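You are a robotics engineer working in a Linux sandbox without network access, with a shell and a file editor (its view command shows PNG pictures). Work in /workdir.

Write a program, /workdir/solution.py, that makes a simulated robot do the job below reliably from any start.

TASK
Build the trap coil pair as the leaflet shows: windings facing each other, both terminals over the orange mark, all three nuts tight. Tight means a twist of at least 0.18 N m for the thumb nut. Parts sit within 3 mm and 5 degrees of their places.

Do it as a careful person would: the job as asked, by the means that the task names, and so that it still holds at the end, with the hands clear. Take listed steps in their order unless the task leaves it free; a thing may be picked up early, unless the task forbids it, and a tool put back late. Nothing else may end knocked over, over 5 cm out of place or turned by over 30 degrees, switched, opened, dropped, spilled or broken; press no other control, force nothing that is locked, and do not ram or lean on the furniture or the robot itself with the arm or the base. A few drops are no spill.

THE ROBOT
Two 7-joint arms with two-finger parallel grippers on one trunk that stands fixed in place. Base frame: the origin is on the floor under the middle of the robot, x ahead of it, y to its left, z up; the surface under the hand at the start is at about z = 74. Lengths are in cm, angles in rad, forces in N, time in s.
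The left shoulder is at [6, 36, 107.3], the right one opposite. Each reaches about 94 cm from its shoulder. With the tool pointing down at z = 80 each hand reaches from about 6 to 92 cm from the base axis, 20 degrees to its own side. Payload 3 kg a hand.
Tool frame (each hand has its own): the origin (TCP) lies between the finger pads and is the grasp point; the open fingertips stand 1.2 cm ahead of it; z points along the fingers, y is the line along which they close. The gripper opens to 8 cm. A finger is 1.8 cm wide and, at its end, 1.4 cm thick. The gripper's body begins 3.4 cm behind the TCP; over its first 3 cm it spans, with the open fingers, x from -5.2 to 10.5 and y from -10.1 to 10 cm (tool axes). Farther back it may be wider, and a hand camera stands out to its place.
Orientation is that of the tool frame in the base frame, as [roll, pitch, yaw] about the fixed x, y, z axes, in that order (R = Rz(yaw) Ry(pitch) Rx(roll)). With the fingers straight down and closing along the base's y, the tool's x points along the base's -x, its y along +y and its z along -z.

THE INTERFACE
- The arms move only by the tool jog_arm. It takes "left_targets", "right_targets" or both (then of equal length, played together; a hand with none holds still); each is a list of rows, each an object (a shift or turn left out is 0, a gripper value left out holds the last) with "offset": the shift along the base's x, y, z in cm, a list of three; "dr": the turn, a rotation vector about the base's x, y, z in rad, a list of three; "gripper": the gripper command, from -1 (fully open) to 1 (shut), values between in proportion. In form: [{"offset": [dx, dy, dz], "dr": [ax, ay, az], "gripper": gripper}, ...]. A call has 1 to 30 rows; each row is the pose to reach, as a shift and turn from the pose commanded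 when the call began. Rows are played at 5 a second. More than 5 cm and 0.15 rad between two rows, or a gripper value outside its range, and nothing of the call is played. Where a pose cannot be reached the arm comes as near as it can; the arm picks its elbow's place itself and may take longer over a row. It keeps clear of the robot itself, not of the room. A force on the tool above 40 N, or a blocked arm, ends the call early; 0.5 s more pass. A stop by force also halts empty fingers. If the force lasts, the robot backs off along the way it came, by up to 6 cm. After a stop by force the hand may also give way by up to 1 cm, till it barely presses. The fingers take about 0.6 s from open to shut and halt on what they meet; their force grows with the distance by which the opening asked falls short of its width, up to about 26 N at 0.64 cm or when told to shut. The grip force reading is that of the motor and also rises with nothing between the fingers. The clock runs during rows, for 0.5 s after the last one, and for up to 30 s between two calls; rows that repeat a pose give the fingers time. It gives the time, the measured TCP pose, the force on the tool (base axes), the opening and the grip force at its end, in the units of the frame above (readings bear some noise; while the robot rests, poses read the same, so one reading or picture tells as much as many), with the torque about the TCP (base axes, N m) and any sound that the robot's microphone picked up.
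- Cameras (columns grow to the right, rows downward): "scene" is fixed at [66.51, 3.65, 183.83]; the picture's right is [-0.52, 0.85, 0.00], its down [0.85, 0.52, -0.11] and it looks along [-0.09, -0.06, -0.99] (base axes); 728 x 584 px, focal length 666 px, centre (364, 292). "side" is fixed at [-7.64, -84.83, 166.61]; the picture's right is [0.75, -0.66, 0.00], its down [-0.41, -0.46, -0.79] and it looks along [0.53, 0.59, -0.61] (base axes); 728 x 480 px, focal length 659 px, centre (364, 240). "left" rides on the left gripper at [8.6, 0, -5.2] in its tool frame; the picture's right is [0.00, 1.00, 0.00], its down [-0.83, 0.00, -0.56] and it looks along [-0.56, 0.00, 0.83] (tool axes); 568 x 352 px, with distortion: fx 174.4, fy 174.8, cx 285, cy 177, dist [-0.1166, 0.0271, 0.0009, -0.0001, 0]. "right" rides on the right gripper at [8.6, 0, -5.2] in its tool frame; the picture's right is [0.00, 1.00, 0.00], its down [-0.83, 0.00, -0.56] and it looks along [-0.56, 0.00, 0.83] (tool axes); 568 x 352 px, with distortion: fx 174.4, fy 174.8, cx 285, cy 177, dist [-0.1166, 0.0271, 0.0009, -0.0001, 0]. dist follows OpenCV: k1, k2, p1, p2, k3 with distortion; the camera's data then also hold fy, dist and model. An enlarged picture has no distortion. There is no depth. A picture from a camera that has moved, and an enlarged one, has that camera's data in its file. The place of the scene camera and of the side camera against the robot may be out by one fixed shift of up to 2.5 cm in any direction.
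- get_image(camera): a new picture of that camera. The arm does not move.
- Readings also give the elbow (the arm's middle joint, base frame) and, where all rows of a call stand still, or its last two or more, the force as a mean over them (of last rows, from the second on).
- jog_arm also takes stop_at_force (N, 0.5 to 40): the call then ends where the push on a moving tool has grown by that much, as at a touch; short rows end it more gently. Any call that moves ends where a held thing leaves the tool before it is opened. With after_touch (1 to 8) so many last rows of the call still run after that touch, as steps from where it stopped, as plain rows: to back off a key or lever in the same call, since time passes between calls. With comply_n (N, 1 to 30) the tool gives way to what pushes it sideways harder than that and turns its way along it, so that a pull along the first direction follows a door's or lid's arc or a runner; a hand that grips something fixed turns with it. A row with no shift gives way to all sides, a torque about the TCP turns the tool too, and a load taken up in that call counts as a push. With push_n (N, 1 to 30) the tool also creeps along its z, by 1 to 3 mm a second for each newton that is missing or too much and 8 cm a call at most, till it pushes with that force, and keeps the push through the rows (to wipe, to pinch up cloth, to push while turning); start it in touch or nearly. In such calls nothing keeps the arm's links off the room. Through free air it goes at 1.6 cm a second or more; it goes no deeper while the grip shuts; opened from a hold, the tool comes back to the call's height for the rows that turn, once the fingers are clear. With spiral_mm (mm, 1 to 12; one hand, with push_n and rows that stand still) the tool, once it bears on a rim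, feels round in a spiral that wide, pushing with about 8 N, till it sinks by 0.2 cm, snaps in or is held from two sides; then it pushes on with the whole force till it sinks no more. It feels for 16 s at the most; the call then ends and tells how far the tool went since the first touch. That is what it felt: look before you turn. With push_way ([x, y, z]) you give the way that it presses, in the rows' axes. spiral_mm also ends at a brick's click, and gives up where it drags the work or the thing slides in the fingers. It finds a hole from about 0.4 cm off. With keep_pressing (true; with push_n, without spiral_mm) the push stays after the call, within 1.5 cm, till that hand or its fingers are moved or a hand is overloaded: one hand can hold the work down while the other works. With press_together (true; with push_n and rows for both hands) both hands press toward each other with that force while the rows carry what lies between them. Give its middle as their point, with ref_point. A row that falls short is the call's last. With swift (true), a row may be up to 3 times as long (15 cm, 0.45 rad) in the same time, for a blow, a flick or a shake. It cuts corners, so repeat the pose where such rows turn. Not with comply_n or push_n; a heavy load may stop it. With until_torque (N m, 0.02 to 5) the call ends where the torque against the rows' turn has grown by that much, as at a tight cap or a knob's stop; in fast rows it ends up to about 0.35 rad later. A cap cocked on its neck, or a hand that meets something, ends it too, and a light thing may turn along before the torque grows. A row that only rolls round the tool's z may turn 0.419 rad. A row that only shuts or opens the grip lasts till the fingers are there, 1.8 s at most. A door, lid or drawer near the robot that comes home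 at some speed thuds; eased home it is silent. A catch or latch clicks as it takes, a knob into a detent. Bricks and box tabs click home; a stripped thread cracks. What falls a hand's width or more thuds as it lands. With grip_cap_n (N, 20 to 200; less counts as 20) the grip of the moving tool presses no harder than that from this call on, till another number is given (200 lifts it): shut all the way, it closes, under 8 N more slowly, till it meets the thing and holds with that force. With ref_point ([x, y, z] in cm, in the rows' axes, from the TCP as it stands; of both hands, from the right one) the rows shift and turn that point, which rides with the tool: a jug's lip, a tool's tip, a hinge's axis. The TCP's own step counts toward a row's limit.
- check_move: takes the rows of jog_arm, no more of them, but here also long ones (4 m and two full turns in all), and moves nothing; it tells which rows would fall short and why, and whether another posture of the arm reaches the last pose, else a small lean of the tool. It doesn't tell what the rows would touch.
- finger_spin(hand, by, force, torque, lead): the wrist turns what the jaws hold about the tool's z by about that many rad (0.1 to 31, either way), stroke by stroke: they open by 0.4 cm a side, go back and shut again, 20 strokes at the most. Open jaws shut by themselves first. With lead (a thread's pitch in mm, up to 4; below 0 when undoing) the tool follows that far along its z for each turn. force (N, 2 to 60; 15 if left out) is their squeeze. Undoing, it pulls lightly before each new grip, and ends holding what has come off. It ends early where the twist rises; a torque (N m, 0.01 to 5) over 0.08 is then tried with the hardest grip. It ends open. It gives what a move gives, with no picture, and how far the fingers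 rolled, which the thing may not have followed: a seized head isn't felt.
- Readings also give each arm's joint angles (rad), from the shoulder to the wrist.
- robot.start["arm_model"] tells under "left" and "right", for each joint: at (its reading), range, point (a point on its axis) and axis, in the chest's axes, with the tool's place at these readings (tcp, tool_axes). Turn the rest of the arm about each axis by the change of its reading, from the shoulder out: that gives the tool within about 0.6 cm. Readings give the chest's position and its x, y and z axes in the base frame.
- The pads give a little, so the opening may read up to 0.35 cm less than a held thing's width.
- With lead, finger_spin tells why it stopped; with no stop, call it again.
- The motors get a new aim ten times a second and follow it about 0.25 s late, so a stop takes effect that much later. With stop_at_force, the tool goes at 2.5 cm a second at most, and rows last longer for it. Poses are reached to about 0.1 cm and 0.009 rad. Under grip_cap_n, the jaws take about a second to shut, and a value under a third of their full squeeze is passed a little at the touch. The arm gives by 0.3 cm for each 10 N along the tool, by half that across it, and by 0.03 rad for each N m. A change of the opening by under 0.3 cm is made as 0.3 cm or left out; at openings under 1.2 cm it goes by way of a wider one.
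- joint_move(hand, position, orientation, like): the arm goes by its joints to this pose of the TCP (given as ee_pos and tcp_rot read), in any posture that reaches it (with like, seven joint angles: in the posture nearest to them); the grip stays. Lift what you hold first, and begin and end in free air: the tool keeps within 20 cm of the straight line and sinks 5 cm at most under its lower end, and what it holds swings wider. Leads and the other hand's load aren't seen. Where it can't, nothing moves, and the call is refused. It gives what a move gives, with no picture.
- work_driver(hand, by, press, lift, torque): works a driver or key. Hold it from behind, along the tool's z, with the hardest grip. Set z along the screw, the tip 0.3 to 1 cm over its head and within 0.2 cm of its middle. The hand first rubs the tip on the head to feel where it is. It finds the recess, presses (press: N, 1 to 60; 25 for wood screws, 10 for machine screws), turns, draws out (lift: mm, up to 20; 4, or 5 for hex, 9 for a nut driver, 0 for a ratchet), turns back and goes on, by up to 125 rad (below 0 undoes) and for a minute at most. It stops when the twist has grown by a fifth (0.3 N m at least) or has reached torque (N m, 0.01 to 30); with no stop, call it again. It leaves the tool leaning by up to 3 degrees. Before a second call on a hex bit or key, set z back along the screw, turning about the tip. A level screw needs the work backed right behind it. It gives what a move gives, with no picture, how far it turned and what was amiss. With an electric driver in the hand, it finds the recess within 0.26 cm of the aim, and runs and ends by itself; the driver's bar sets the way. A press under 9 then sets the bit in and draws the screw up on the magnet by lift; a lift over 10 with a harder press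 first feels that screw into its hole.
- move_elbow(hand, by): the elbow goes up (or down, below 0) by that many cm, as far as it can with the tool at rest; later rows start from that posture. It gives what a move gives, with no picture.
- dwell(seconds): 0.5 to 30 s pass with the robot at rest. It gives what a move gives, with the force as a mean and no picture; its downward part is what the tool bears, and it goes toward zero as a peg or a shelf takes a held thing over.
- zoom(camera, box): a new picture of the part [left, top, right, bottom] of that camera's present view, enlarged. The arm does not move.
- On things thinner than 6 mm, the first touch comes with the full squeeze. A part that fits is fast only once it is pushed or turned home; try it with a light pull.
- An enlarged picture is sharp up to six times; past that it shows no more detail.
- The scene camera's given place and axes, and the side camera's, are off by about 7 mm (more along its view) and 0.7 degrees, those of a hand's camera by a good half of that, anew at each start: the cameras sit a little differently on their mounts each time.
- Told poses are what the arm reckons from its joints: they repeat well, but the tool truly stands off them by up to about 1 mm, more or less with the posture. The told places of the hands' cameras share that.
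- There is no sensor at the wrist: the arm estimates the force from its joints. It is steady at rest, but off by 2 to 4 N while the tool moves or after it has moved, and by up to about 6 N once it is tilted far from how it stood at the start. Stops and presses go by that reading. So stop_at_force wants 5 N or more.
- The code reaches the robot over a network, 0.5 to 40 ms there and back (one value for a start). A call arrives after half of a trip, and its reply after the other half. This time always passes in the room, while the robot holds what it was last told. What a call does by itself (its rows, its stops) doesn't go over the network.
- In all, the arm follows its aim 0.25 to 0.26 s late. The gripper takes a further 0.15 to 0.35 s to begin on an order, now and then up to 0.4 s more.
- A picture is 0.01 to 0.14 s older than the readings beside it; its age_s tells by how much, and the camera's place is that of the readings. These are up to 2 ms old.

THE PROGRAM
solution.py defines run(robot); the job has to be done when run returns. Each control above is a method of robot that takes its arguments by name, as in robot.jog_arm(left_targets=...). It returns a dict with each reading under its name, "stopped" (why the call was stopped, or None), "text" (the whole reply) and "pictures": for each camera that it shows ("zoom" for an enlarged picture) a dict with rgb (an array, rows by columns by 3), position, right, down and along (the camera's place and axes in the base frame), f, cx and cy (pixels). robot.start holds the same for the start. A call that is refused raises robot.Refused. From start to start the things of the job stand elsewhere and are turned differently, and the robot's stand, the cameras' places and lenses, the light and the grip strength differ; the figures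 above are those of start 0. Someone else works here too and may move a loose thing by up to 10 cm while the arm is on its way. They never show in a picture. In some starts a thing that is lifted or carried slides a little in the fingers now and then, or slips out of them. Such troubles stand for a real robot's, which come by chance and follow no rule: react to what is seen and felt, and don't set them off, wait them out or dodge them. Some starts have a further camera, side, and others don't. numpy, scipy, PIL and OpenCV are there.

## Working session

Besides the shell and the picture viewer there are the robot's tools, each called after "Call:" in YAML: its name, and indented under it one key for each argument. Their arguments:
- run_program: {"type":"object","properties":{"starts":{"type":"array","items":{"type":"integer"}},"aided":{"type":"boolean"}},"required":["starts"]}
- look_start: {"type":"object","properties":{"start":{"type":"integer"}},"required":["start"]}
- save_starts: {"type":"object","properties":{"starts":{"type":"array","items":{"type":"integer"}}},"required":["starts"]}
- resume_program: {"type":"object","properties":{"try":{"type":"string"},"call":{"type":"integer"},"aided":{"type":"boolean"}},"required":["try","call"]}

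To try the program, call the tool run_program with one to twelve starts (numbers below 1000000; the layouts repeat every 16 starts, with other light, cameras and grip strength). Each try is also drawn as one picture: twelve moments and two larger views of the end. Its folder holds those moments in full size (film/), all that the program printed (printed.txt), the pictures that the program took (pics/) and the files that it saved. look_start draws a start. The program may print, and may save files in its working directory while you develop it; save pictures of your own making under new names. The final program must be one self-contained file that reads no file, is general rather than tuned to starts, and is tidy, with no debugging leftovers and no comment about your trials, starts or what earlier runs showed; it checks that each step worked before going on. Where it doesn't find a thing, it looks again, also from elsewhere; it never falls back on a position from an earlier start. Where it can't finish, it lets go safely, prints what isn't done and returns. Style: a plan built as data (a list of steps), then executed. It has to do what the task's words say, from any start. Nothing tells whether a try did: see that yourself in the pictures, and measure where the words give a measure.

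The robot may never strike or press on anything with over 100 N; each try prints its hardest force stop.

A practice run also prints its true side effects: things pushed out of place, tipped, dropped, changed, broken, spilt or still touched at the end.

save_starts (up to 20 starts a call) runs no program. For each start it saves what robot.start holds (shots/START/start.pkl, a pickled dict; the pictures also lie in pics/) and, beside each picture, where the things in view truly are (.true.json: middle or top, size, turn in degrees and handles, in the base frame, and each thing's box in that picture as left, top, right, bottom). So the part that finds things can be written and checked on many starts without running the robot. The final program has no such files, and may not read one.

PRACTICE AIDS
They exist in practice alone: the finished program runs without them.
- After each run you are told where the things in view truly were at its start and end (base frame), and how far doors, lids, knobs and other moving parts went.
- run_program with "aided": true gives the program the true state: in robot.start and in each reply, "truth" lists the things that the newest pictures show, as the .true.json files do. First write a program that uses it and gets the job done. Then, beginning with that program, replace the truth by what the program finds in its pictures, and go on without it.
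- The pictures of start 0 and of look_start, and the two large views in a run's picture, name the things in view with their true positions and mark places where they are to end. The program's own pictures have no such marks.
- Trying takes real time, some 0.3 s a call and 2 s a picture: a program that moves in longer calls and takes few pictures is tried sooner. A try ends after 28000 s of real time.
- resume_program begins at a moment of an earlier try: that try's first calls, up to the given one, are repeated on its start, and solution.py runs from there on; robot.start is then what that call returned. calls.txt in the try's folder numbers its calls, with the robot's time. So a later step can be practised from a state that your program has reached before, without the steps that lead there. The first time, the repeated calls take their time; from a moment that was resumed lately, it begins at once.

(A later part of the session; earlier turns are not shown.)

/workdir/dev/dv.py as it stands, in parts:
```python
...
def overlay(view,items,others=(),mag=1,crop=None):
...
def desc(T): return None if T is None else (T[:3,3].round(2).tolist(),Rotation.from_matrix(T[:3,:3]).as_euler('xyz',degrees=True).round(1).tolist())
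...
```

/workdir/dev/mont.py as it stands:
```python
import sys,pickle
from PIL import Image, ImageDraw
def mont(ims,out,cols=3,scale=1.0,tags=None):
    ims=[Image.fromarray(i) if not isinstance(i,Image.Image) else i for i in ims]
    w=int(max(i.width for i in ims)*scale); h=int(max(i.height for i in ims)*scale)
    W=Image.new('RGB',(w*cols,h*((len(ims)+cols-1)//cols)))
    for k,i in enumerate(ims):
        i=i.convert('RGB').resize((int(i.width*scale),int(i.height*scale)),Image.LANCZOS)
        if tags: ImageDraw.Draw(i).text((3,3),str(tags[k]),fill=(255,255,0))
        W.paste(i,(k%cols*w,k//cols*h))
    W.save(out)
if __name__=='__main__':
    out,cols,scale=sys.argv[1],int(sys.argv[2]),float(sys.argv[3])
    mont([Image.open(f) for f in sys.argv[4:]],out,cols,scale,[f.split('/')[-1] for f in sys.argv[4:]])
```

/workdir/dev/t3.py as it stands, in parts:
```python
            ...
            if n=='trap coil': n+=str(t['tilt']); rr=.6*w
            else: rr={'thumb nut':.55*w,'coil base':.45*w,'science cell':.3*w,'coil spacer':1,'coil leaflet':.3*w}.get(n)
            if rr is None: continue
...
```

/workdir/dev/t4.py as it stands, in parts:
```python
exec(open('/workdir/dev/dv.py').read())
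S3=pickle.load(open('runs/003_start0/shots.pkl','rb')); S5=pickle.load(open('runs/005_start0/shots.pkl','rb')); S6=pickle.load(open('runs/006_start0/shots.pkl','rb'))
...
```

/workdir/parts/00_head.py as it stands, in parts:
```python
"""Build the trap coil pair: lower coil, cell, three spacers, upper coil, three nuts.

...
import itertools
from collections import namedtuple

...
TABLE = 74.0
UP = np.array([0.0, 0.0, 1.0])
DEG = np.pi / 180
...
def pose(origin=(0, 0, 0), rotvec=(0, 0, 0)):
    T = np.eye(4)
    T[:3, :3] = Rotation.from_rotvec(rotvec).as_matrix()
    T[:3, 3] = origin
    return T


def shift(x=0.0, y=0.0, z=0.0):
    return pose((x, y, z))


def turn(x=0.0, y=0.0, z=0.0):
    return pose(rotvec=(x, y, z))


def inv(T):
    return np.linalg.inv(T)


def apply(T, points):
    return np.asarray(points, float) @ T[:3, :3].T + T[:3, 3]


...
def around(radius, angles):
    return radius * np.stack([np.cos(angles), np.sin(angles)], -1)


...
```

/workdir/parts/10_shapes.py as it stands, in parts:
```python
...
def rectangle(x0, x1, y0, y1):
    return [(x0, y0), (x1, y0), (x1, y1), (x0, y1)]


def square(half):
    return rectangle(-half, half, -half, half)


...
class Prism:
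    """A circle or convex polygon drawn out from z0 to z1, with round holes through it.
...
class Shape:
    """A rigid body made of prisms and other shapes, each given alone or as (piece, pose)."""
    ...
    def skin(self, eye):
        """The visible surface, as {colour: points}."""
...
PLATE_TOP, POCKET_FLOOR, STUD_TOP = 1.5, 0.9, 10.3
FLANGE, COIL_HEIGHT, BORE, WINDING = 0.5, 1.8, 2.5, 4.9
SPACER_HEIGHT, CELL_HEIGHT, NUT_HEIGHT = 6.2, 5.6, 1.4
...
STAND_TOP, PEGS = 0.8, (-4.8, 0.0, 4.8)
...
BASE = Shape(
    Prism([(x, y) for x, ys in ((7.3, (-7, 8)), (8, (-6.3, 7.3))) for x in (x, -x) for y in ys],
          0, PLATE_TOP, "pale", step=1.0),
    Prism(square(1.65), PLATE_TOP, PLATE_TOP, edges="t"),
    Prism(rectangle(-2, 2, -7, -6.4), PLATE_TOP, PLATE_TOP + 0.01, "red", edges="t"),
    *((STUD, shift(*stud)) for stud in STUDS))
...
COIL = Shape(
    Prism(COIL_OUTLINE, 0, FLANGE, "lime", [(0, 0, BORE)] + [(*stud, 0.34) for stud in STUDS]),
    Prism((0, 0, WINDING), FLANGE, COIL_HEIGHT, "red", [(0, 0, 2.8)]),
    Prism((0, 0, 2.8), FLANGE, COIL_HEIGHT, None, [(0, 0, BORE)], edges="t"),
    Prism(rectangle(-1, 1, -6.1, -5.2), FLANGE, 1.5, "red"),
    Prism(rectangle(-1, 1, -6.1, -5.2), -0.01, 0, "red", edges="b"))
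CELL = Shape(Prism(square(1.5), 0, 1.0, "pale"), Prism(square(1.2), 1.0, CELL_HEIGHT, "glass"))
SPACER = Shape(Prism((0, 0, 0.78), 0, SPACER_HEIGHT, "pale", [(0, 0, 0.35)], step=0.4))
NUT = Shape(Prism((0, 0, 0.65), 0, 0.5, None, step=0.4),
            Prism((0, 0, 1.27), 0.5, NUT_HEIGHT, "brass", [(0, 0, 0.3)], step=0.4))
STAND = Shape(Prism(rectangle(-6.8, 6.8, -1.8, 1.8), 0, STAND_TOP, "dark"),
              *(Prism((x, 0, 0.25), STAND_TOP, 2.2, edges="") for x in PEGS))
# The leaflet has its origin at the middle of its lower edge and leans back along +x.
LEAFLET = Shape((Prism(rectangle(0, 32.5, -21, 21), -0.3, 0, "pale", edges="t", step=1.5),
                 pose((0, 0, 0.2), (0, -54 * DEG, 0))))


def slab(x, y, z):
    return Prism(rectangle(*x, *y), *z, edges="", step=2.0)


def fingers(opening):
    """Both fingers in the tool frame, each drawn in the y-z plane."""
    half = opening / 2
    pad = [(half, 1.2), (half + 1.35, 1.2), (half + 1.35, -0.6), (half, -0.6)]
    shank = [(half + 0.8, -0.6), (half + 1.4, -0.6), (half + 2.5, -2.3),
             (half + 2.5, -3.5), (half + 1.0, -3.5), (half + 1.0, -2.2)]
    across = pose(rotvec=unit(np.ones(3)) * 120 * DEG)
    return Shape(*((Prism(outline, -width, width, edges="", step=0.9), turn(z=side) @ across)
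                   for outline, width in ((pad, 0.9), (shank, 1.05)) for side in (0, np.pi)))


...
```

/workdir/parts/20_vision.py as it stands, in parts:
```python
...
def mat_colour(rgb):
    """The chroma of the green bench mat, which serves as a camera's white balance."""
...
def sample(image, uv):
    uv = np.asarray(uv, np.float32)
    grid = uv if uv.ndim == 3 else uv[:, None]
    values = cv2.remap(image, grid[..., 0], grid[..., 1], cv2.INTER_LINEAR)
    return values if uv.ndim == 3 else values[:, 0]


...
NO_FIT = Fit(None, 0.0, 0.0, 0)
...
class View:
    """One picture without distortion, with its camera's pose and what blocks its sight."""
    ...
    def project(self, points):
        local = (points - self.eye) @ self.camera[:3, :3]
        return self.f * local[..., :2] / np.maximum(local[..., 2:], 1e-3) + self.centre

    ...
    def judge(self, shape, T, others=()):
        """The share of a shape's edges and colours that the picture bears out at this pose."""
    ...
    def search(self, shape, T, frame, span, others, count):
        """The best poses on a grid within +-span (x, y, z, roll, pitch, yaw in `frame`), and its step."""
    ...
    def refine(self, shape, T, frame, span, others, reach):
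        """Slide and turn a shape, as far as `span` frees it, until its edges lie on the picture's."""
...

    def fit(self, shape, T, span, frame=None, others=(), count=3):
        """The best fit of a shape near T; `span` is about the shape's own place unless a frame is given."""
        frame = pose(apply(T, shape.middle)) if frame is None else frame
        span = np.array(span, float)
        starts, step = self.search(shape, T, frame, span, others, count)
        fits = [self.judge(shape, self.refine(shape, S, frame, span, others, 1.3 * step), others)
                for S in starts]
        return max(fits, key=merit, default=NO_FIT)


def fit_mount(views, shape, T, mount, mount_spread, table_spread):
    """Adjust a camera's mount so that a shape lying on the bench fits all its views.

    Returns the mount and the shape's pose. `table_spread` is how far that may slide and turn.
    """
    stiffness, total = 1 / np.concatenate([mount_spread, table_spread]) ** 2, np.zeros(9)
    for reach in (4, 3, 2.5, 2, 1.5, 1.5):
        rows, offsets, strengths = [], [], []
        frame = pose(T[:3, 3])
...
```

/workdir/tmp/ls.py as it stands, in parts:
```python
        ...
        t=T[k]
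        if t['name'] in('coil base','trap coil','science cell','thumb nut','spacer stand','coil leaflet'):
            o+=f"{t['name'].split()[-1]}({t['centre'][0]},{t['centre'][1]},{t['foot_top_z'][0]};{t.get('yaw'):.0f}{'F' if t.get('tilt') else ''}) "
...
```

View /workdir/tmp/a.png

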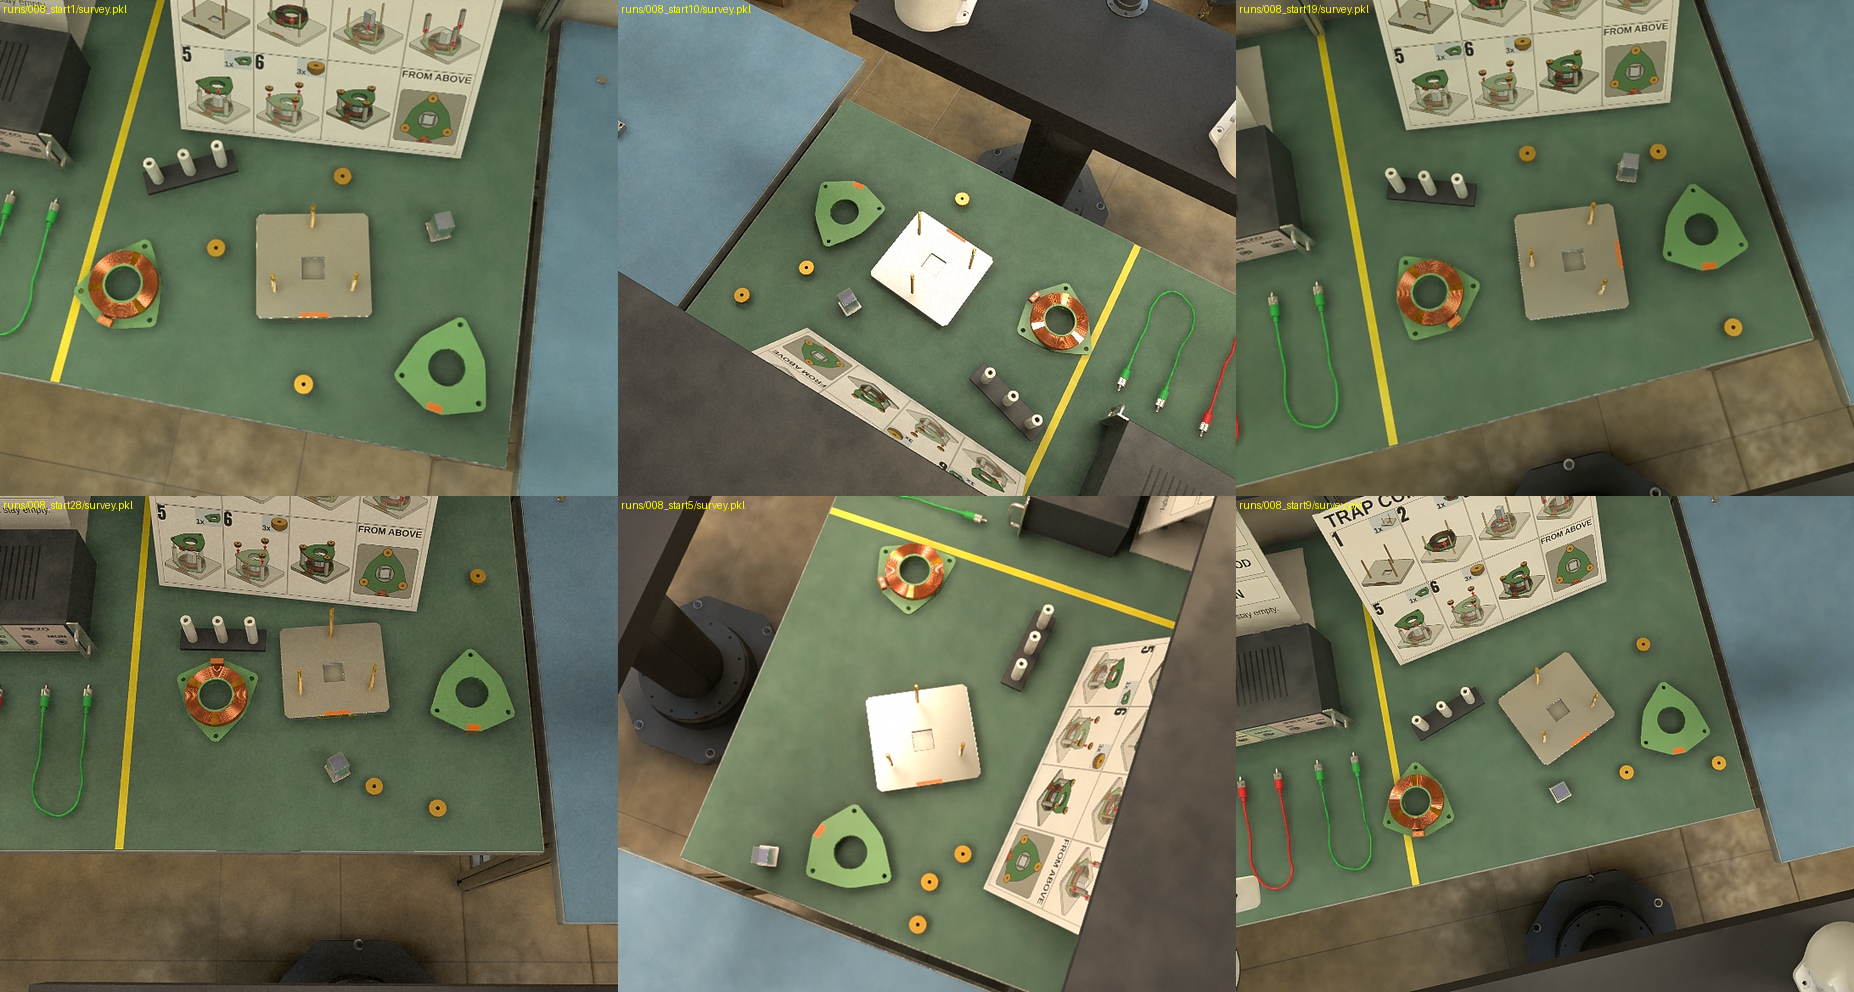

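```bash
cd /workdir && python - <<'E'
import pickle,numpy as np
np.set_printoptions(precision=3,suppress=True,linewidth=200)
from scipy.spatial.transform import Rotation as R
S=pickle.load(open('runs/006_start0/shots.pkl','rb'))
for s in S[:8]:
    p=s['pic']; P,Rm=s['pose'][s['cam']]
    print(s['tag'],np.round(s['box']),p['rgb'].shape,round(p['f'],1),round(p['cx'],1),round(p['cy'],1),Rm.T@(np.array(p['position'])-P),Rm.T@p['along'],Rm.T@p['right'])
for s in (0,1,2,3,9,20):
    d=pickle.load(open(f'shots/{s}/start.pkl','rb')); print(s,d['chest position'],{k:v for k,v in d['pictures']['left'].items() if k not in('rgb','position','right','down','along')})
print(d.keys()); print(d['arm_model']['left'])
E
tail -25 runs/007_start0/printed.txt | cut -c1-330; grep -n spin runs/00[67]_start0/calls.txt | cut -c1-200
```

```text
cell [190.  88. 380. 205.] (351, 568, 3) 489.8 283.7 268.6 [ 8.675 -0.018 -5.203] [-0.563 -0.     0.826] [-0.001  1.    -0.   ]
cell [191. 128. 380. 246.] (351, 568, 3) 496.4 283.3 145.0 [ 8.68  -0.041 -5.173] [-0.563  0.     0.826] [-0.  1. -0.]
cellheld [191. 168. 380. 285.] (351, 568, 3) 484.7 283.0 26.6 [ 8.704 -0.009 -5.203] [-0.563 -0.     0.827] [0. 1. 0.]
cell_hover [172. 157. 399. 297.] (351, 568, 3) 395.2 282.6 50.0 [ 8.69  -0.017 -5.2  ] [-0.562  0.     0.827] [-0.  1. -0.]
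cellin [171. 161. 398. 302.] (351, 568, 3) 393.9 285.9 38.6 [ 8.7   -0.01  -5.194] [-0.562 -0.001  0.827] [-0.     1.     0.001]
after [104.  37. 459. 257.] (351, 568, 3) 243.6 289.2 224.2 [ 8.715 -0.022 -5.197] [-0.563 -0.001  0.827] [-0.001  1.     0.001]
spacer [190. 129. 379. 246.] (351, 568, 3) 496.7 284.7 143.7 [ 8.649 -0.025 -5.215] [-0.561  0.     0.828] [0. 1. 0.]
held [191. 168. 381. 285.] (351, 568, 3) 484.5 280.3 27.2 [ 8.68  -0.013 -5.163] [-0.563  0.001  0.826] [ 0.     1.    -0.001]
0 [0.02, 0.01, 107.3] {'f': 174.4, 'cx': 285.0, 'cy': 177.0, 'fy': 174.8, 'dist': array([-0.117,  0.027,  0.001, -0.   ,  0.   ]), 'model': 'radial', 'age_s': 0.047}
1 [0.0, -0.0, 107.31] {'f': 174.4, 'cx': 285.0, 'cy': 177.0, 'fy': 174.8, 'dist': array([-0.117,  0.027,  0.001, -0.   ,  0.   ]), 'model': 'radial', 'age_s': 0.018}
2 [-0.02, -0.0, 107.28] {'f': 174.4, 'cx': 285.0, 'cy': 177.0, 'fy': 174.8, 'dist': array([-0.117,  0.027,  0.001, -0.   ,  0.   ]), 'model': 'radial', 'age_s': 0.022}
3 [-0.01, 0.01, 107.29] {'f': 174.4, 'cx': 285.0, 'cy': 177.0, 'fy': 174.8, 'dist': array([-0.117,  0.027,  0.001, -0.   ,  0.   ]), 'model': 'radial', 'age_s': 0.089}
9 [0.01, 0.0, 107.29] {'f': 174.4, 'cx': 285.0, 'cy': 177.0, 'fy': 174.8, 'dist': array([-0.117,  0.027,  0.001, -0.   ,  0.   ]), 'model': 'radial', 'age_s': 0.026}
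20 [0.02, 0.01, 107.31] {'f': 174.4, 'cx': 285.0, 'cy': 177.0, 'fy': 174.8, 'dist': array([-0.117,  0.027,  0.001, -0.   ,  0.   ]), 'model': 'radial', 'age_s': 0.032}
dict_keys(['stopped', 'text', 'clock', 'left_ee_pos', 'left_tcp_rot', 'left_ft_force', 'left_ft_torque', 'left_opening', 'left_grasp_force', 'left_joint angles', 'left_elbow', 'right_ee_pos', 'right_tcp_rot', 'right_ft_force', 'right_ft_torque', 'right_opening', 'right_grasp_force', 'right_joint angles', 'right_elbow', 'chest position', 'chest axes', 'pictures', 'arm_model'])
{'at': [0.38397, -0.06178, 0.09495, 2.08131, 0.00663, 1.12207, 0.47595], 'range': [[-2.86234, 2.86234], [-1.72788, 1.72788], [-2.86234, 2.86234], [0.10472, 3.03687], [-2.86234, 2.86234], [-0.57596, 3.12414], [-3.64774, 2.07694]], 'point': [[6.0, 36.0, 0.0], [6.0, 36.0, 0.0], [4.19, 36.73, 31.54], [11.5, 32.94, 32.05], [45.4, 15.4, 22.82], [45.4, 15.4, 22.82], [53.23, 11.37, 12.12]], 'axis': [[0.0, 0.0, -1.0], [0.3746, 0.9272, 0.0], [0.0573, -0.0232, -0.9981], [0.4607, 0.8876, 0.0059], [-0.8008, 0.4128, 0.4339], [0.4581, 0.8889, -0.0001], [0.0002, 0.0, 1.0]], 'slides': [False, False, False, False, False, False, False], 'tcp': [53.22, 11.37, 2.12], 'tool_axes': [[-1.0, 0.0, 0.0002], [0.0, 1.0, 0.0], [-0.0002, 0.0, -1.0]]}
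    fingers rolled: 0.0 | strokes: 0 | stopped: the jaws are shut, and hold nothing t 229.3 [53.86, 2.87, 85.66] [3.14, -0.007, 3.119] F [-0.6, 0.6, -0.1] M [-0.03, -0.35, -0.03] 0.0
[]
    fingers rolled: 0.0 | strokes: 0 | stopped: the jaws are shut, and hold nothing t 231.3 [53.86, 2.87, 85.66] [3.14, -0.007, 3.119] F [-0.5, 0.4, 0.0] M [0.01, -0.34, -0.03] 0.0
[]
    fingers rolled: 0.0 | strokes: 0 | stopped: the jaws are shut, and hold nothing t 233.4 [53.86, 2.87, 85.66] [3.14, -0.007, 3.119] F [-0.5, 0.7, -0.2] M [-0.04, -0.34, -0.03] 0.0
[]
go right [53.86  2.87 92.  ] err [ 0.03 -0.02 -0.05] 0.002 F [-0.4, -0.1, -0.2] op 0.0  []
go right [ 68.9 -10.4  90.5] err [0. 0. 0.] 0.007 F [-1.0, 0.3, -0.1] op 4.0  []
go right [ 68.9 -10.4  79.5] err [-0.01  0.02  0.04] 0.002 F [-0.1, 1.2, 0.9] op 4.0  []
go right [ 68.9 -10.4  75.5] err [-0.01  0.   -0.02] 0.002 F [-0.4, -0.3, 0.7] op 4.0  []
grip right 0 -> 2.46 26.0 F [-0.5, -0.3, 1.0] p [68.89, -10.4, 75.49] 
go right [ 68.9 -10.4  89.5] err [ 0.01 -0.04  0.01] 0.008 F [-0.8, 2.0, -0.4] op 2.46  []
go right [51.9 -7.5 88.8] err [-0.04  0.02 -0.01] 0.003 F [1.9, -0.1, 0.3] op 2.46  []
go right [51.9 -7.5 87.8] err [-0.04  0.01  0.06] 0.003 F [0.6, 0.7, 1.5] op 2.46  []
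go right [51.9 -7.5 84.8] err [ 0.09  0.05 -0.02] 0.005 F [0.2, 0.1, 0.7] op 2.46 stopped in row 17 (right hand): the force on the tool changed by as much as was asked; the commanded pose now lies on the row's line, as far along as the tool got []
    stops so far: 1, the hardest at 82 N | stopped in row 17 (right hand): the force on the tool changed by as much as was asked; the commanded pose now lies on the row's line, as far along as the tool got t 250.3 [51.99, -7.45, 84.78] [-3.138, -0.003, 2.791] F [0.2, 0.1, 0.7] M [0.1, -0.17, 0.11] 2.46
[]
    the right tool went since the first touch: [0.0, 0.0, 0.0] | stops so far: 1, the hardest at 82 N | stopped in row 3 (right hand): it sank and bears again, or is held from two sides; the commanded pose is now the measured one t 254.5 [51.99, -7.45, 84.78] [-3.138, -0.003, 2.791] F [-0.4, -0.2, 0.6] M [0.12, -0.24, 0.11] 2.46
[]
    fingers rolled: 17.279 | strokes: 7 t 318.4 [51.92, -7.53, 84.47] [-3.128, -0.004, 1.208] F [-0.3, -0.3, 0.0] M [-0.36, -0.23, 0.01] 3.89
[]
    fingers rolled: 15.708 | strokes: 6 t 380.6 [51.91, -7.49, 84.21] [-3.128, -0.009, 1.187] F [0.2, -0.6, 0.1] M [0.0, -0.14, 0.11] 3.89
[]
    fingers rolled: 4.363 | strokes: 4 | stopped: the twist at the wrist rose to the torque asked for t 415.6 [51.87, -7.54, 84.17] [3.128, 0.004, -2.52] F [0.3, -1.3, 0.6] M [0.21, -0.2, 0.15] 3.89
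[]
runs/007_start0/calls.txt:141:141 227.3 s finger_spin
runs/007_start0/calls.txt:143:143 229.3 s finger_spin
runs/007_start0/calls.txt:145:145 231.3 s finger_spin
runs/007_start0/calls.txt:147:147 233.4 s finger_spin
runs/007_start0/calls.txt:167:167 318.4 s finger_spin
runs/007_start0/calls.txt:169:169 380.6 s finger_spin
runs/007_start0/calls.txt:171:171 415.6 s finger_spin
```

```bash
cd /workdir && python - <<'E'
import re
p='parts/10_shapes.py'; s=open(p).read()
s=s.replace("FLANGE, COIL_HEIGHT, BORE, WINDING = 0.5, 1.8, 2.5, 4.9","FLANGE, COIL_HEIGHT, BORE, WINDING = 0.5, 1.8, 2.5, 4.85")
s=s.replace('''CELL = Shape(Prism(square(1.5), 0, 1.0, "pale"), Prism(square(1.2), 1.0, CELL_HEIGHT, "glass"))
SPACER = Shape(Prism((0, 0, 0.78), 0, SPACER_HEIGHT, "pale", [(0, 0, 0.35)], step=0.4))
NUT = Shape(Prism((0, 0, 0.65), 0, 0.5, None, step=0.4),
            Prism((0, 0, 1.27), 0.5,''','''TURNED_COIL = Shape((COIL, shift(z=COIL_HEIGHT) @ turn(y=np.pi)))
CELL = Shape(Prism(square(1.5), 0, 1.0, "glass"), Prism(square(1.2), 1.0, CELL_HEIGHT, "glass", edges="ts"))
SPACER = Shape(Prism((0, 0, 0.79), 0, SPACER_HEIGHT, "pale", [(0, 0, 0.33)], step=0.4))
NUT = Shape(Prism((0, 0, 0.9), 0, 0.5, None, [(0, 0, 0.3)], step=0.4),
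            Prism((0, 0, 1.27), 0.5,''')
open(p,'w').write(s)
E
cat > dev/t5.py <<'E'
exec(open('/workdir/dev/dv.py').read())
# ortho views of the surveys, to measure the bench's fixtures
ims=[]
for f in sorted(glob.glob('runs/008*/survey.pkl')):
    d=pickle.load(open(f,'rb')); v=View(d['scene'],np.eye(4),mat_colour(d['scene']['rgb']))
    xs=np.arange(115,25,-.2); ys=np.arange(70,-50,-.2)
    P=np.dstack([*np.meshgrid(xs,ys,indexing='ij'),np.full((len(xs),len(ys)),74.)])
    im=sample(v.rgb,v.project(P)).copy()
    for x in range(30,115,10): cv2.line(im,(0,int((115-x)*5)),(600,int((115-x)*5)),(255,255,0),1); cv2.putText(im,str(x),(2,int((115-x)*5)-2),0,.35,(255,255,255))
    for y in range(-40,70,10): cv2.line(im,(int((70-y)*5),0),(int((70-y)*5),450),(255,255,0),1); cv2.putText(im,str(y),(int((70-y)*5)+2,445),0,.35,(255,255,255))
    for t in d['truth']:
        if 'centre' in t: cv2.circle(im,(int((70-t['centre'][1])*5),int((115-t['centre'][0])*5)),2,(255,0,255),-1)
    ims.append(im); print(f,v.eye,[ (t['name'],t['centre']) for t in d['truth'] if t['name'] not in('trap coil','coil base','thumb nut','coil spacer','spacer stand','science cell') and 'plug' not in t['name'] and 'lead' not in t['name']][:4])
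mont(ims,'tmp/a.png',3)
E
python dev/t5.py
```

```text
runs/008_start1/survey.pkl [ 47.99 -11.23 170.46] []
runs/008_start10/survey.pkl [ 87.89   8.07 170.8 ] [('coil leaflet', [87.7, 1.5, 87.3])]
runs/008_start19/survey.pkl [ 34.56   2.53 168.84] []
runs/008_start28/survey.pkl [ 21.98  10.36 172.93] [('coil leaflet', [85.0, 13.5, 87.3])]
runs/008_start5/survey.pkl [ 76.06 -25.45 174.13] []
runs/008_start9/survey.pkl [ 38.99   8.59 172.42] []
```

View /workdir/tmp/a.png

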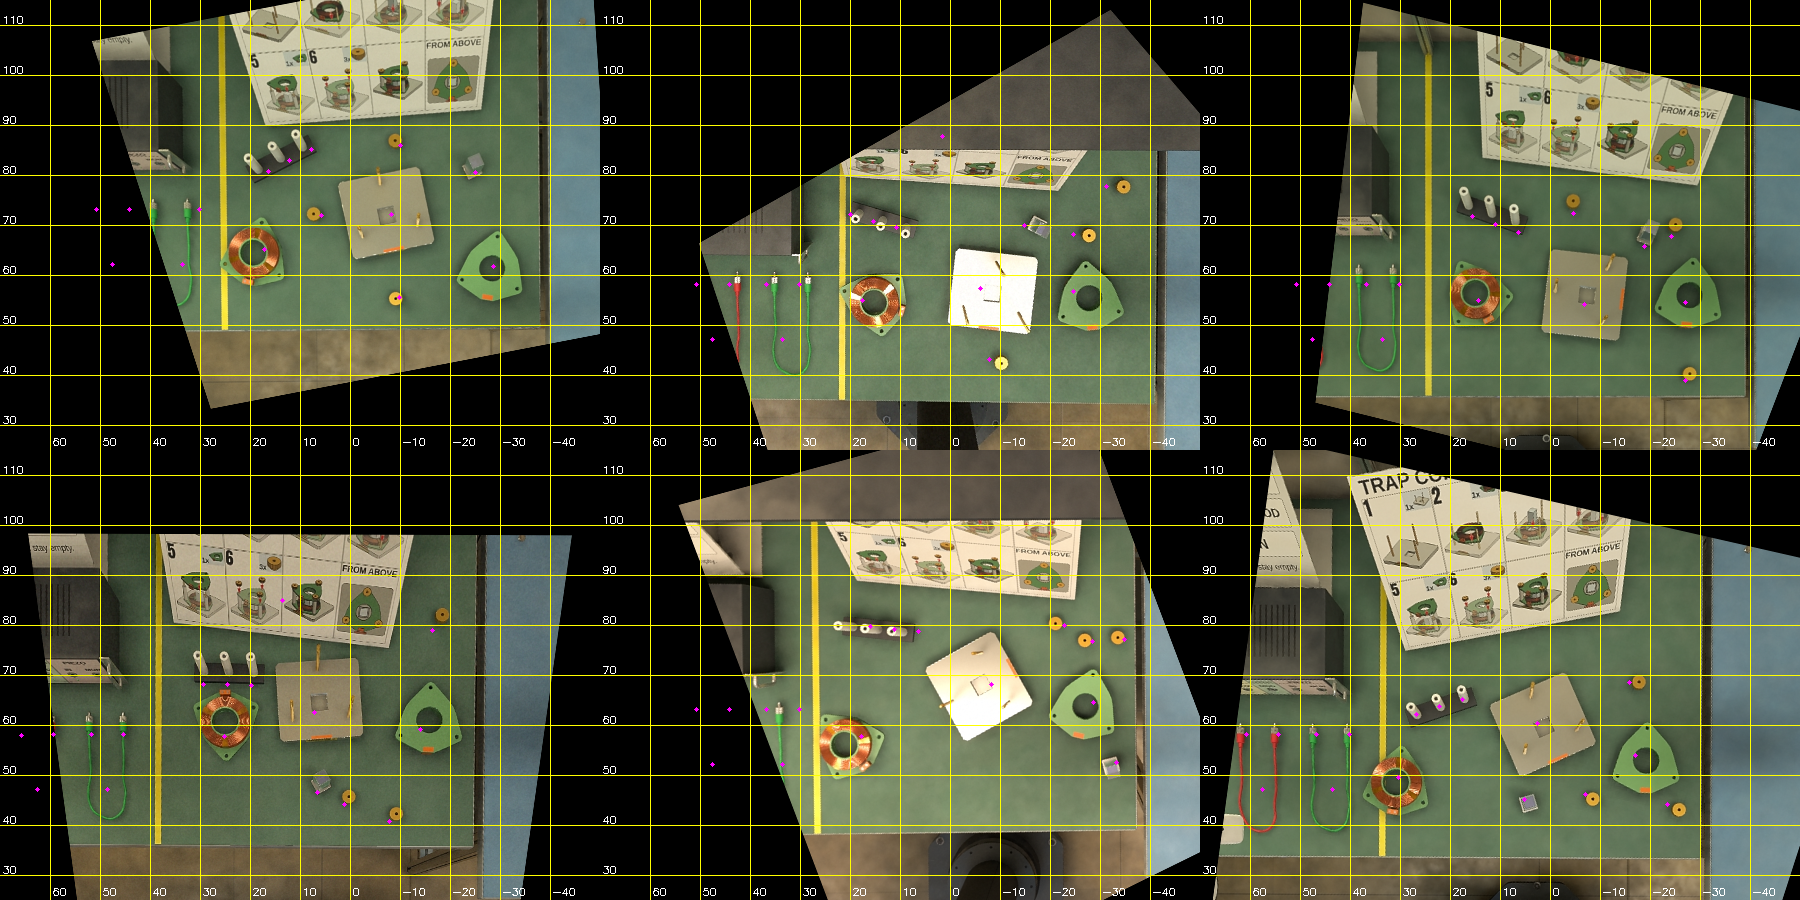

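```bash
cd /workdir && python - <<'E'
p='parts/20_vision.py'; s=open(p).read()
old=s[s.index('    def fit(self, shape, T, span, frame=None'):s.index('def fit_mount')]
new='''    def fit(self, shape, T, span, others=(), loose=0.0, frame=None, count=3):
        """The best fit of a shape near T: `span` is searched, `loose` may give while refining.

        Both are about the shape's middle, in the base's axes, unless a frame is given.
        """
        frame = pose(apply(T, shape.middle)) if frame is None else frame
        span = np.array(span, float)
        starts, step = self.search(shape, T, frame, span, others, count)
        fits = [self.judge(shape, self.refine(shape, S, frame, np.maximum(span, loose), others, 1.3 * step),
                           others) for S in starts]
        return max(fits, key=merit, default=NO_FIT)

    def level_map(self, image, xs, ys, offset):
        """An image's values at the points (x, y, 0) + offset of an even grid."""
        grid = np.column_stack([(0, ys[1] - ys[0], 0), (xs[1] - xs[0], 0, 0),
                                (xs[0], ys[0], 0) + offset - self.eye])
        lens = np.array([[self.f, 0, self.centre[0]], [0, self.f, self.centre[1]], [0, 0, 1]])
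        return cv2.warpPerspective(image, lens @ self.camera[:3, :3].T @ grid, (len(ys), len(xs)),
                                   flags=cv2.WARP_INVERSE_MAP | cv2.INTER_LINEAR)

    def uncovered(self, others):
        """A mask of the pixels that neither the hand nor `others` cover."""
        mask = np.ones(self.rgb.shape[:2], np.float32)
        for shape, T in self.blockers + list(others):
            for prism, L, _ in shape.pieces:
                uv = np.clip(self.project(apply(T @ L, prism.cloud)), -9999, 9999)
                cv2.fillConvexPoly(mask, cv2.convexHull(np.round(uv).astype(np.int32)), 0)
        return mask

    def spots(self, shape, poses, xs, ys, others, count):
        """Where on the bench a shape, in one of these poses, has its colours stand out in the picture."""
        uncovered, step = self.uncovered(others), xs[1] - xs[0]
        eye = self.eye - (xs.mean(), ys.mean(), TABLE)
        width = int(3 * min(shape.radius, 8) / step) | 1
        scores = []
        for T in poses:
            patches = shape.skin(apply(inv(T), eye))
            every = sum(map(len, patches.values())) // 60 + 1
            share = np.mean([self.level_map(mask, xs, ys, point + TABLE * UP)
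                             for colour, points in patches.items()
                             for mask in [self.colours[colour] * uncovered]
                             for point in apply(T, points[::every])], 0)
            scores.append(share - 0.7 * cv2.blur(share, (width, width)))
        score, which, found = np.max(scores, 0), np.argmax(scores, 0), []
        while len(found) < count and score.max() > 0.12:
            i, j = np.unravel_index(score.argmax(), score.shape)
            found.append(shift(xs[i], ys[j], TABLE) @ poses[which[i, j]])
            score[np.hypot(xs[:, None] - xs[i], ys - ys[j]) < min(shape.radius + 1, 4)] = 0
        return found

    def bench_corner(self):
        """The near right corner of the mat as a pose, or None where the picture lacks an edge."""
        xs, ys = np.arange(20, 90, 0.25), np.arange(-65, 45, 0.25)
        shown, mat = (self.level_map(image, xs, ys, TABLE * UP)
                      for image in (self.uncovered(()), self.colours["mat"] * self.uncovered(())))
        corner = []
        for axis, values in ((1, xs), (0, ys)):
            area, lines = mat.sum(axis), shown.sum(axis)
            rise = np.convolve(area, [1] * 6 + [-1] * 6, "same")
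            rise[np.convolve(lines < 0.5 * np.roll(lines, -8), np.ones(12), "same") > 0] = 0
            first = np.flatnonzero(rise > max(150, 0.5 * rise.max()))
            if not len(first) or area[:first[0] - 6].max(initial=0) > 0.3 * area.max():
                return None
            corner.append(values[first[0] + rise[first[0]:first[0] + 12].argmax()])
        return shift(*corner, TABLE)


'''
s=s.replace(old,new); open(p,'w').write(s)
p='parts/10_shapes.py'; s=open(p).read()
old=s[s.index('# The leaflet has'):s.index('def fingers')]
new='''# The leaflet has its origin at the middle of its lower edge and leans back along +x.
LEANING = pose((0, 0, 0.2), (0, -54 * DEG, 0))
LEAFLET = Shape((Prism(rectangle(0, 32.5, -21, 21), -0.3, 0, "pale", edges="t", step=1.5), LEANING))
LEAFLET_FOOT = Shape((Prism(rectangle(0.5, 3.5, -21, 21), -0.3, 0, "pale", step=1.5), LEANING),
                     Prism(rectangle(-2.5, -0.5, -21, 21), -0.1, 0, "mat", step=1.5))


def slab(x, y, z):
    return Prism(rectangle(*x, *y), *z, edges="", step=2.0)


# The bench's shelf and the instruments beyond its tape, from the near right corner of its top.
FIXTURES = Shape(slab((51.5, 75), (-2, 110), (35.5, 38.5)), slab((27, 52), (69, 110), (0, 11)),
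                 slab((52, 75), (66, 110), (0, 30)))


'''
s=s.replace(old,new); open(p,'w').write(s)
E
cat > parts/30_kinds.py <<'E'
# ---------------------------------------------------------------- the things of the job

class Trouble(Exception):
    """A step did not go as planned."""


# One way to lie on the bench: the poses to try, and by how much the yaw may differ from them.
Rest = namedtuple("Rest", "poses play")
# Where to pinch a part: the point between the pads, and the direction in which the fingers close.
Pinch = namedtuple("Pinch", "point closing")


def rest(T=np.eye(4), yaws=(0,), play=0):
    return Rest([turn(z=yaw * DEG) @ T for yaw in yaws], play * DEG)


def lying(length, height, tilt=90):
    return rest(shift(-length / 2, 0, height) @ turn(y=tilt * DEG), range(0, 360, 15), 12)


def axial(count):
    return [turn(z=2 * np.pi * k / count) for k in range(count)]


def ring_pinches(radius, height, angles):
    return [Pinch(np.array([*around(radius, angle * DEG), height]), np.array([*around(way, angle * DEG), 0]))
            for angle in angles for way in (1, -1)]


def axis_pinch(height):
    return [Pinch(height * UP, np.array([0.0, 1.0, 0.0]))]


@dataclass(frozen=True, eq=False)
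class Kind:
    name: str
    shape: Shape
    rests: list
    count: int = 1
    sign: Shape = None  # the piece to look for by its colours, if not the whole shape
    symmetries: tuple = (np.eye(4),)
    pinches: tuple = ()
    width: float = 0.0  # the fingers' opening on the part
    floor: float = 0.25  # how far the fingertips stay above the part's foot
    squeeze: float = 200.0
    entry: float = 0.0  # height of its foot over the base's when it meets what guides it


BASE_KIND = Kind("base", BASE, [rest(play=180)])
STAND_KIND = Kind("spacer stand", STAND, [rest(yaws=range(0, 180, 10), play=10)])
LEAFLET_KIND = Kind("leaflet", LEAFLET, [rest(yaws=range(-32, 33, 4), play=4)], sign=LEAFLET_FOOT)
LOWER_COIL = Kind("lower coil", COIL, [rest(play=180)], width=2.53, floor=FLANGE + 0.12, entry=STUD_TOP,
                  pinches=ring_pinches(3.6, 1.2, [a for a in range(0, 360, 4) if abs(a - 270) > 25]))
UPPER_COIL = Kind("upper coil", TURNED_COIL, [rest(play=180)], width=2.83,
                  entry=STUD_TOP - COIL_HEIGHT + FLANGE, pinches=ring_pinches(3.75, 1.3, (30, 150)))
CELL_KIND = Kind("cell", CELL, [rest(play=45), lying(CELL_HEIGHT, 1.55, 93.7)], symmetries=axial(4),
                 pinches=axis_pinch(4.9), width=2.37, squeeze=20, entry=PLATE_TOP)
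SPACER_KIND = Kind("spacer", SPACER, [rest(), lying(SPACER_HEIGHT, 0.79)], 3, pinches=axis_pinch(5.5),
                   symmetries=[S @ F for S in axial(24) for F in (np.eye(4), pose(SPACER_HEIGHT * UP, (0, np.pi, 0)))],
                   width=1.54, floor=0.15, entry=STUD_TOP)
NUT_KIND = Kind("nut", NUT, [rest()], 3, symmetries=axial(24), pinches=axis_pinch(0.95), width=2.5,
                floor=0.3, entry=STUD_TOP)
KINDS = [LEAFLET_KIND, BASE_KIND, LOWER_COIL, UPPER_COIL, STAND_KIND, SPACER_KIND, NUT_KIND, CELL_KIND]


@dataclass(eq=False)
class Thing:
    kind: Kind
    pose: np.ndarray
    shape: Shape

    @property
    def body(self):
        return self.shape, self.pose


E
sed -i 's/^from collections import namedtuple/from collections import namedtuple\nfrom dataclasses import dataclass/' parts/00_head.py
cat > dev/t6.py <<'E'
exec(open('/workdir/dev/dv.py').read())
ims=[]
def zoomed(pic,uv,mag):
    h,w=pic['rgb'].shape[:2]; c=np.clip(uv,[w/2/mag,h/2/mag],[w-w/2/mag,h-h/2/mag]); o=c-[w/2/mag,h/2/mag]
    A=np.array([[mag,0,-o[0]*mag+(mag-1)/2],[0,mag,-o[1]*mag+(mag-1)/2]])
    return dict(pic,rgb=cv2.warpAffine(pic['rgb'],A,(w,h),flags=cv2.INTER_CUBIC),f=pic['f']*mag,cx=(pic['cx']-o[0])*mag,cy=(pic['cy']-o[1])*mag)
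for f in sorted(glob.glob('runs/008*/survey.pkl')):
    d=pickle.load(open(f,'rb')); v=View(d['scene'],np.eye(4),mat_colour(d['scene']['rgb']))
    C=v.bench_corner(); print(f,desc(C)); others=[(FIXTURES,C)]; items=[]
    xs,ys=C[0,3]+np.arange(0,62,.3),C[1,3]+np.arange(0,80,.3)
    for kind in KINDS:
        t=time.time(); r=kind.rests[0]
        if kind is SPACER_KIND: sp=[stand@shift(x,0,STAND_TOP) for x in PEGS]
        else: sp=v.spots(kind.sign or kind.shape,r.poses,xs,ys,others,kind.count+2)
        t1=time.time()-t
        fs=[v.fit(kind.shape,T,(1.2,1.2,0,0,0,r.play),others,loose=(0,0,2*(kind.shape.radius>5),0,0,0),count=6 if r.play>3 else 3) for T in sp]
        print('  ',kind.name,round(t1,2),round(time.time()-t,2),' | '.join(f'{T[0,3]:.0f},{T[1,3]:.0f} e{x.edges:.2f} c{x.colour:.2f}' for T,x in zip(sp,fs)))
        for x in sorted(fs,key=merit)[::-1][:kind.count]:
            others.append((kind.shape,x.pose)); stand=x.pose if kind is STAND_KIND else locals().get('stand')
    ims.append(overlay(v,others[1:],others[:1]))
mont(ims,'tmp/a.png',3,.9)
E
python dev/t6.py
```

```text
runs/008_start1/survey.pkl ([49.5, -37.5, 74.0], [0.0, 0.0, 0.0])
   leaflet 0.34 0.5 91,2 e0.51 c0.81 | 91,-5 e0.89 c0.89 | 90,9 e0.49 c0.65
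   base 0.02 0.51 50,-6 e0.25 c0.22 | 78,-6 e0.18 c0.23 | 73,-2 e0.28 c0.29
   lower coil 0.02 0.73 64,19 e0.82 c0.78 | 63,-26 e0.27 c0.35 | 68,26 e0.13 c0.08
   upper coil 0.02 0.68 61,-28 e0.95 c0.93 | 63,-25 e0.22 c0.25 | 64,-31 e0.25 c0.46
   spacer stand 0.29 0.45 83,14 e0.78 c0.77 | 111,-37 e0.35 c0.39 | 69,-38 e0.28 c0.10
   spacer 0.0 0.05 85,9 e0.95 c1.00 | 83,13 e0.97 c1.00 | 81,18 e0.92 c0.99
   nut 0.02 0.12 56,-9 e1.00 c1.00 | 72,7 e0.80 c1.00 | 86,-9 e0.83 c0.99 | 110,25 e0.27 c0.49 | 59,25 e0.17 c0.44
   cell 0.02 0.29 68,-14 e0.26 c0.99 | 79,-12 e0.21 c1.00 | 81,-24 e0.62 c0.77
runs/008_start10/survey.pkl ([35.0, -40.75, 74.0], [0.0, 0.0, 0.0])
   leaflet 0.33 0.52 78,0 e0.86 c0.87 | 78,5 e0.71 c0.86 | 79,11 e0.86 c0.90
   base 0.02 0.51 60,24 e0.15 c0.17 | 57,-6 e0.38 c0.50 | 71,24 e0.21 c0.05
   lower coil 0.02 0.73 55,16 e0.82 c0.44 | 53,-28 e0.28 c0.37 | 56,-23 e0.15 c0.25
   upper coil 0.02 0.67 56,-27 e0.90 c0.86 | 52,-28 e0.30 c0.27 | 56,-23 e0.22 c0.17
   spacer stand 0.29 0.44 35,12 e0.09 c0.52 | 35,-4 e0.18 c0.52 | 35,7 e0.16 c0.45
   spacer 0.0 0.06 31,-7 e0.22 c0.55 | 34,-4 e0.49 c0.03 | 37,-0 e0.22 c0.02
   nut 0.02 0.15 78,-34 e0.83 c0.99 | 68,-28 e0.92 c0.95 | 43,-10 e0.89 c0.78 | 60,21 e0.22 c0.50 | 54,21 e0.22 c0.59
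   cell 0.02 0.26 70,-17 e0.83 c0.94 | 70,8 e0.58 c0.85 | 72,16 e0.44 c0.96
runs/008_start19/survey.pkl ([36.25, -38.5, 74.0], [0.0, 0.0, 0.0])
   leaflet 0.33 0.48 82,-1 e0.51 c0.78 | 81,-5 e0.64 c0.89 | 80,-9 e0.81 c0.87
   base 0.02 0.46 56,-8 e0.84 c0.73 | 61,-17 e0.20 c0.11 | 58,26 e0.14 c0.05
   lower coil 0.02 0.73 56,15 e0.83 c0.79 | 61,13 e0.20 c0.18 | 55,-27 e0.56 c0.52
   upper coil 0.02 0.71 56,-27 e0.91 c0.90 | 52,-28 e0.40 c0.41 | 59,-30 e0.36 c0.51
   spacer stand 0.3 0.47 72,12 e0.80 c0.75 | 71,7 e0.52 c0.56 | 74,16 e0.52 c0.59
   spacer 0.0 0.05 70,7 e0.95 c1.00 | 72,12 e0.97 c1.00 | 73,16 e0.93 c1.00
   nut 0.02 0.13 40,-27 e0.81 c1.00 | 70,-25 e0.83 c1.00 | 74,-4 e0.88 c0.99 | 38,24 e0.29 c0.47 | 42,24 e0.11 c0.03
   cell 0.02 0.29 68,-19 e0.73 c0.94 | 36,10 e0.39 c0.32 | 37,-37 e0.42 c0.37
runs/008_start28/survey.pkl ([36.25, -24.5, 74.0], [0.0, 0.0, 0.0])
   leaflet 0.31 0.48 79,21 e0.55 c0.79 | 77,14 e0.94 c0.87 | 79,28 e0.62 c0.69
   base 0.02 0.53 65,10 e0.32 c0.30 | 66,4 e0.86 c0.83 | 36,-4 e0.15 c0.22
   lower coil 0.02 0.7 60,25 e0.86 c0.79 | 64,30 e0.14 c0.10 | 60,-16 e0.38 c0.45
   upper coil 0.02 0.58 61,-15 e0.86 c0.86 | 57,-16 e0.35 c0.39 | 64,-18 e0.28 c0.46
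   spacer stand 0.28 0.44 70,25 e0.84 c0.74 | 65,-24 e0.38 c0.02 | 69,-24 e0.27 c0.02
   spacer 0.0 0.07 69,19 e1.00 c1.00 | 69,24 e1.00 c0.99 | 70,29 e0.99 c0.99
   nut 0.02 0.12 46,0 e0.84 c1.00 | 42,-9 e0.78 c0.99 | 82,-18 e0.95 c1.00 | 38,38 e0.38 c0.48 | 92,38 e0.27 c0.57
   cell 0.02 0.23 49,6 e0.68 c0.76 | 37,-24 e0.36 c0.27 | 42,-24 e0.11 c0.18
runs/008_start5/survey.pkl ([39.0, -36.75, 74.0], [0.0, 0.0, 0.0])
   leaflet 0.32 0.47 87,4 e0.61 c0.81 | 87,-0 e0.70 c0.87 | 86,-5 e0.91 c0.87
   base 0.02 0.5 72,-6 e0.22 c0.29 | 69,-3 e0.26 c0.21 | 39,-37 e0.14 c0.14
   lower coil 0.02 0.73 57,21 e0.76 c0.55 | 63,-27 e0.60 c0.48 | 55,17 e0.35 c0.13
   upper coil 0.02 0.7 64,-27 e0.95 c0.92 | 60,-28 e0.22 c0.30 | 61,-24 e0.21 c0.25
   spacer stand 0.3 0.47 85,-37 e0.28 c0.24 | 75,-37 e0.30 c0.39 | 80,-37 e0.30 c0.40
   spacer 0.0 0.06 74,-37 e0.11 c0.02 | 79,-37 e0.50 c0.22 | 84,-37 e0.22 c0.23
   nut 0.02 0.12 77,-27 e1.00 c1.00 | 80,-21 e1.00 c1.00 | 77,-33 e0.99 c1.00 | 97,27 e0.20 c0.44 | 93,27 e0.10 c0.15
   cell 0.02 0.27 52,-32 e0.75 c0.92 | 78,10 e0.53 c0.93 | 65,-15 e0.49 c1.00
runs/008_start9/survey.pkl ([34.0, -29.75, 74.0], [0.0, 0.0, 0.0])
   leaflet 0.32 0.44 78,8 e0.85 c0.90 | 77,15 e0.50 c0.79 | 80,-0 e0.52 c0.83
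   base 0.02 0.5 65,-2 e0.17 c0.24 | 34,35 e0.20 c0.13 | 60,7 e0.17 c0.22
   lower coil 0.02 0.72 49,31 e0.89 c0.74 | 52,-19 e0.51 c0.47 | 46,34 e0.32 c0.17
   upper coil 0.02 0.65 53,-18 e0.97 c0.93 | 49,-19 e0.37 c0.33 | 56,-21 e0.46 c0.49
   spacer stand 0.28 0.42 64,22 e0.82 c0.72 | 62,25 e0.60 c0.63 | 65,18 e0.60 c0.59
   spacer 0.0 0.04 65,17 e0.95 c0.98 | 63,21 e0.97 c0.99 | 61,26 e0.97 c0.97
   nut 0.02 0.12 43,-25 e0.90 c1.00 | 45,-8 e0.97 c1.00 | 68,-17 e0.90 c1.00 | 55,34 e0.12 c0.10 | 77,34 e0.12 c0.06
   cell 0.02 0.22 44,5 e0.74 c1.00 | 57,-6 e0.35 c0.90 | 68,-1 e0.13 c1.00
```

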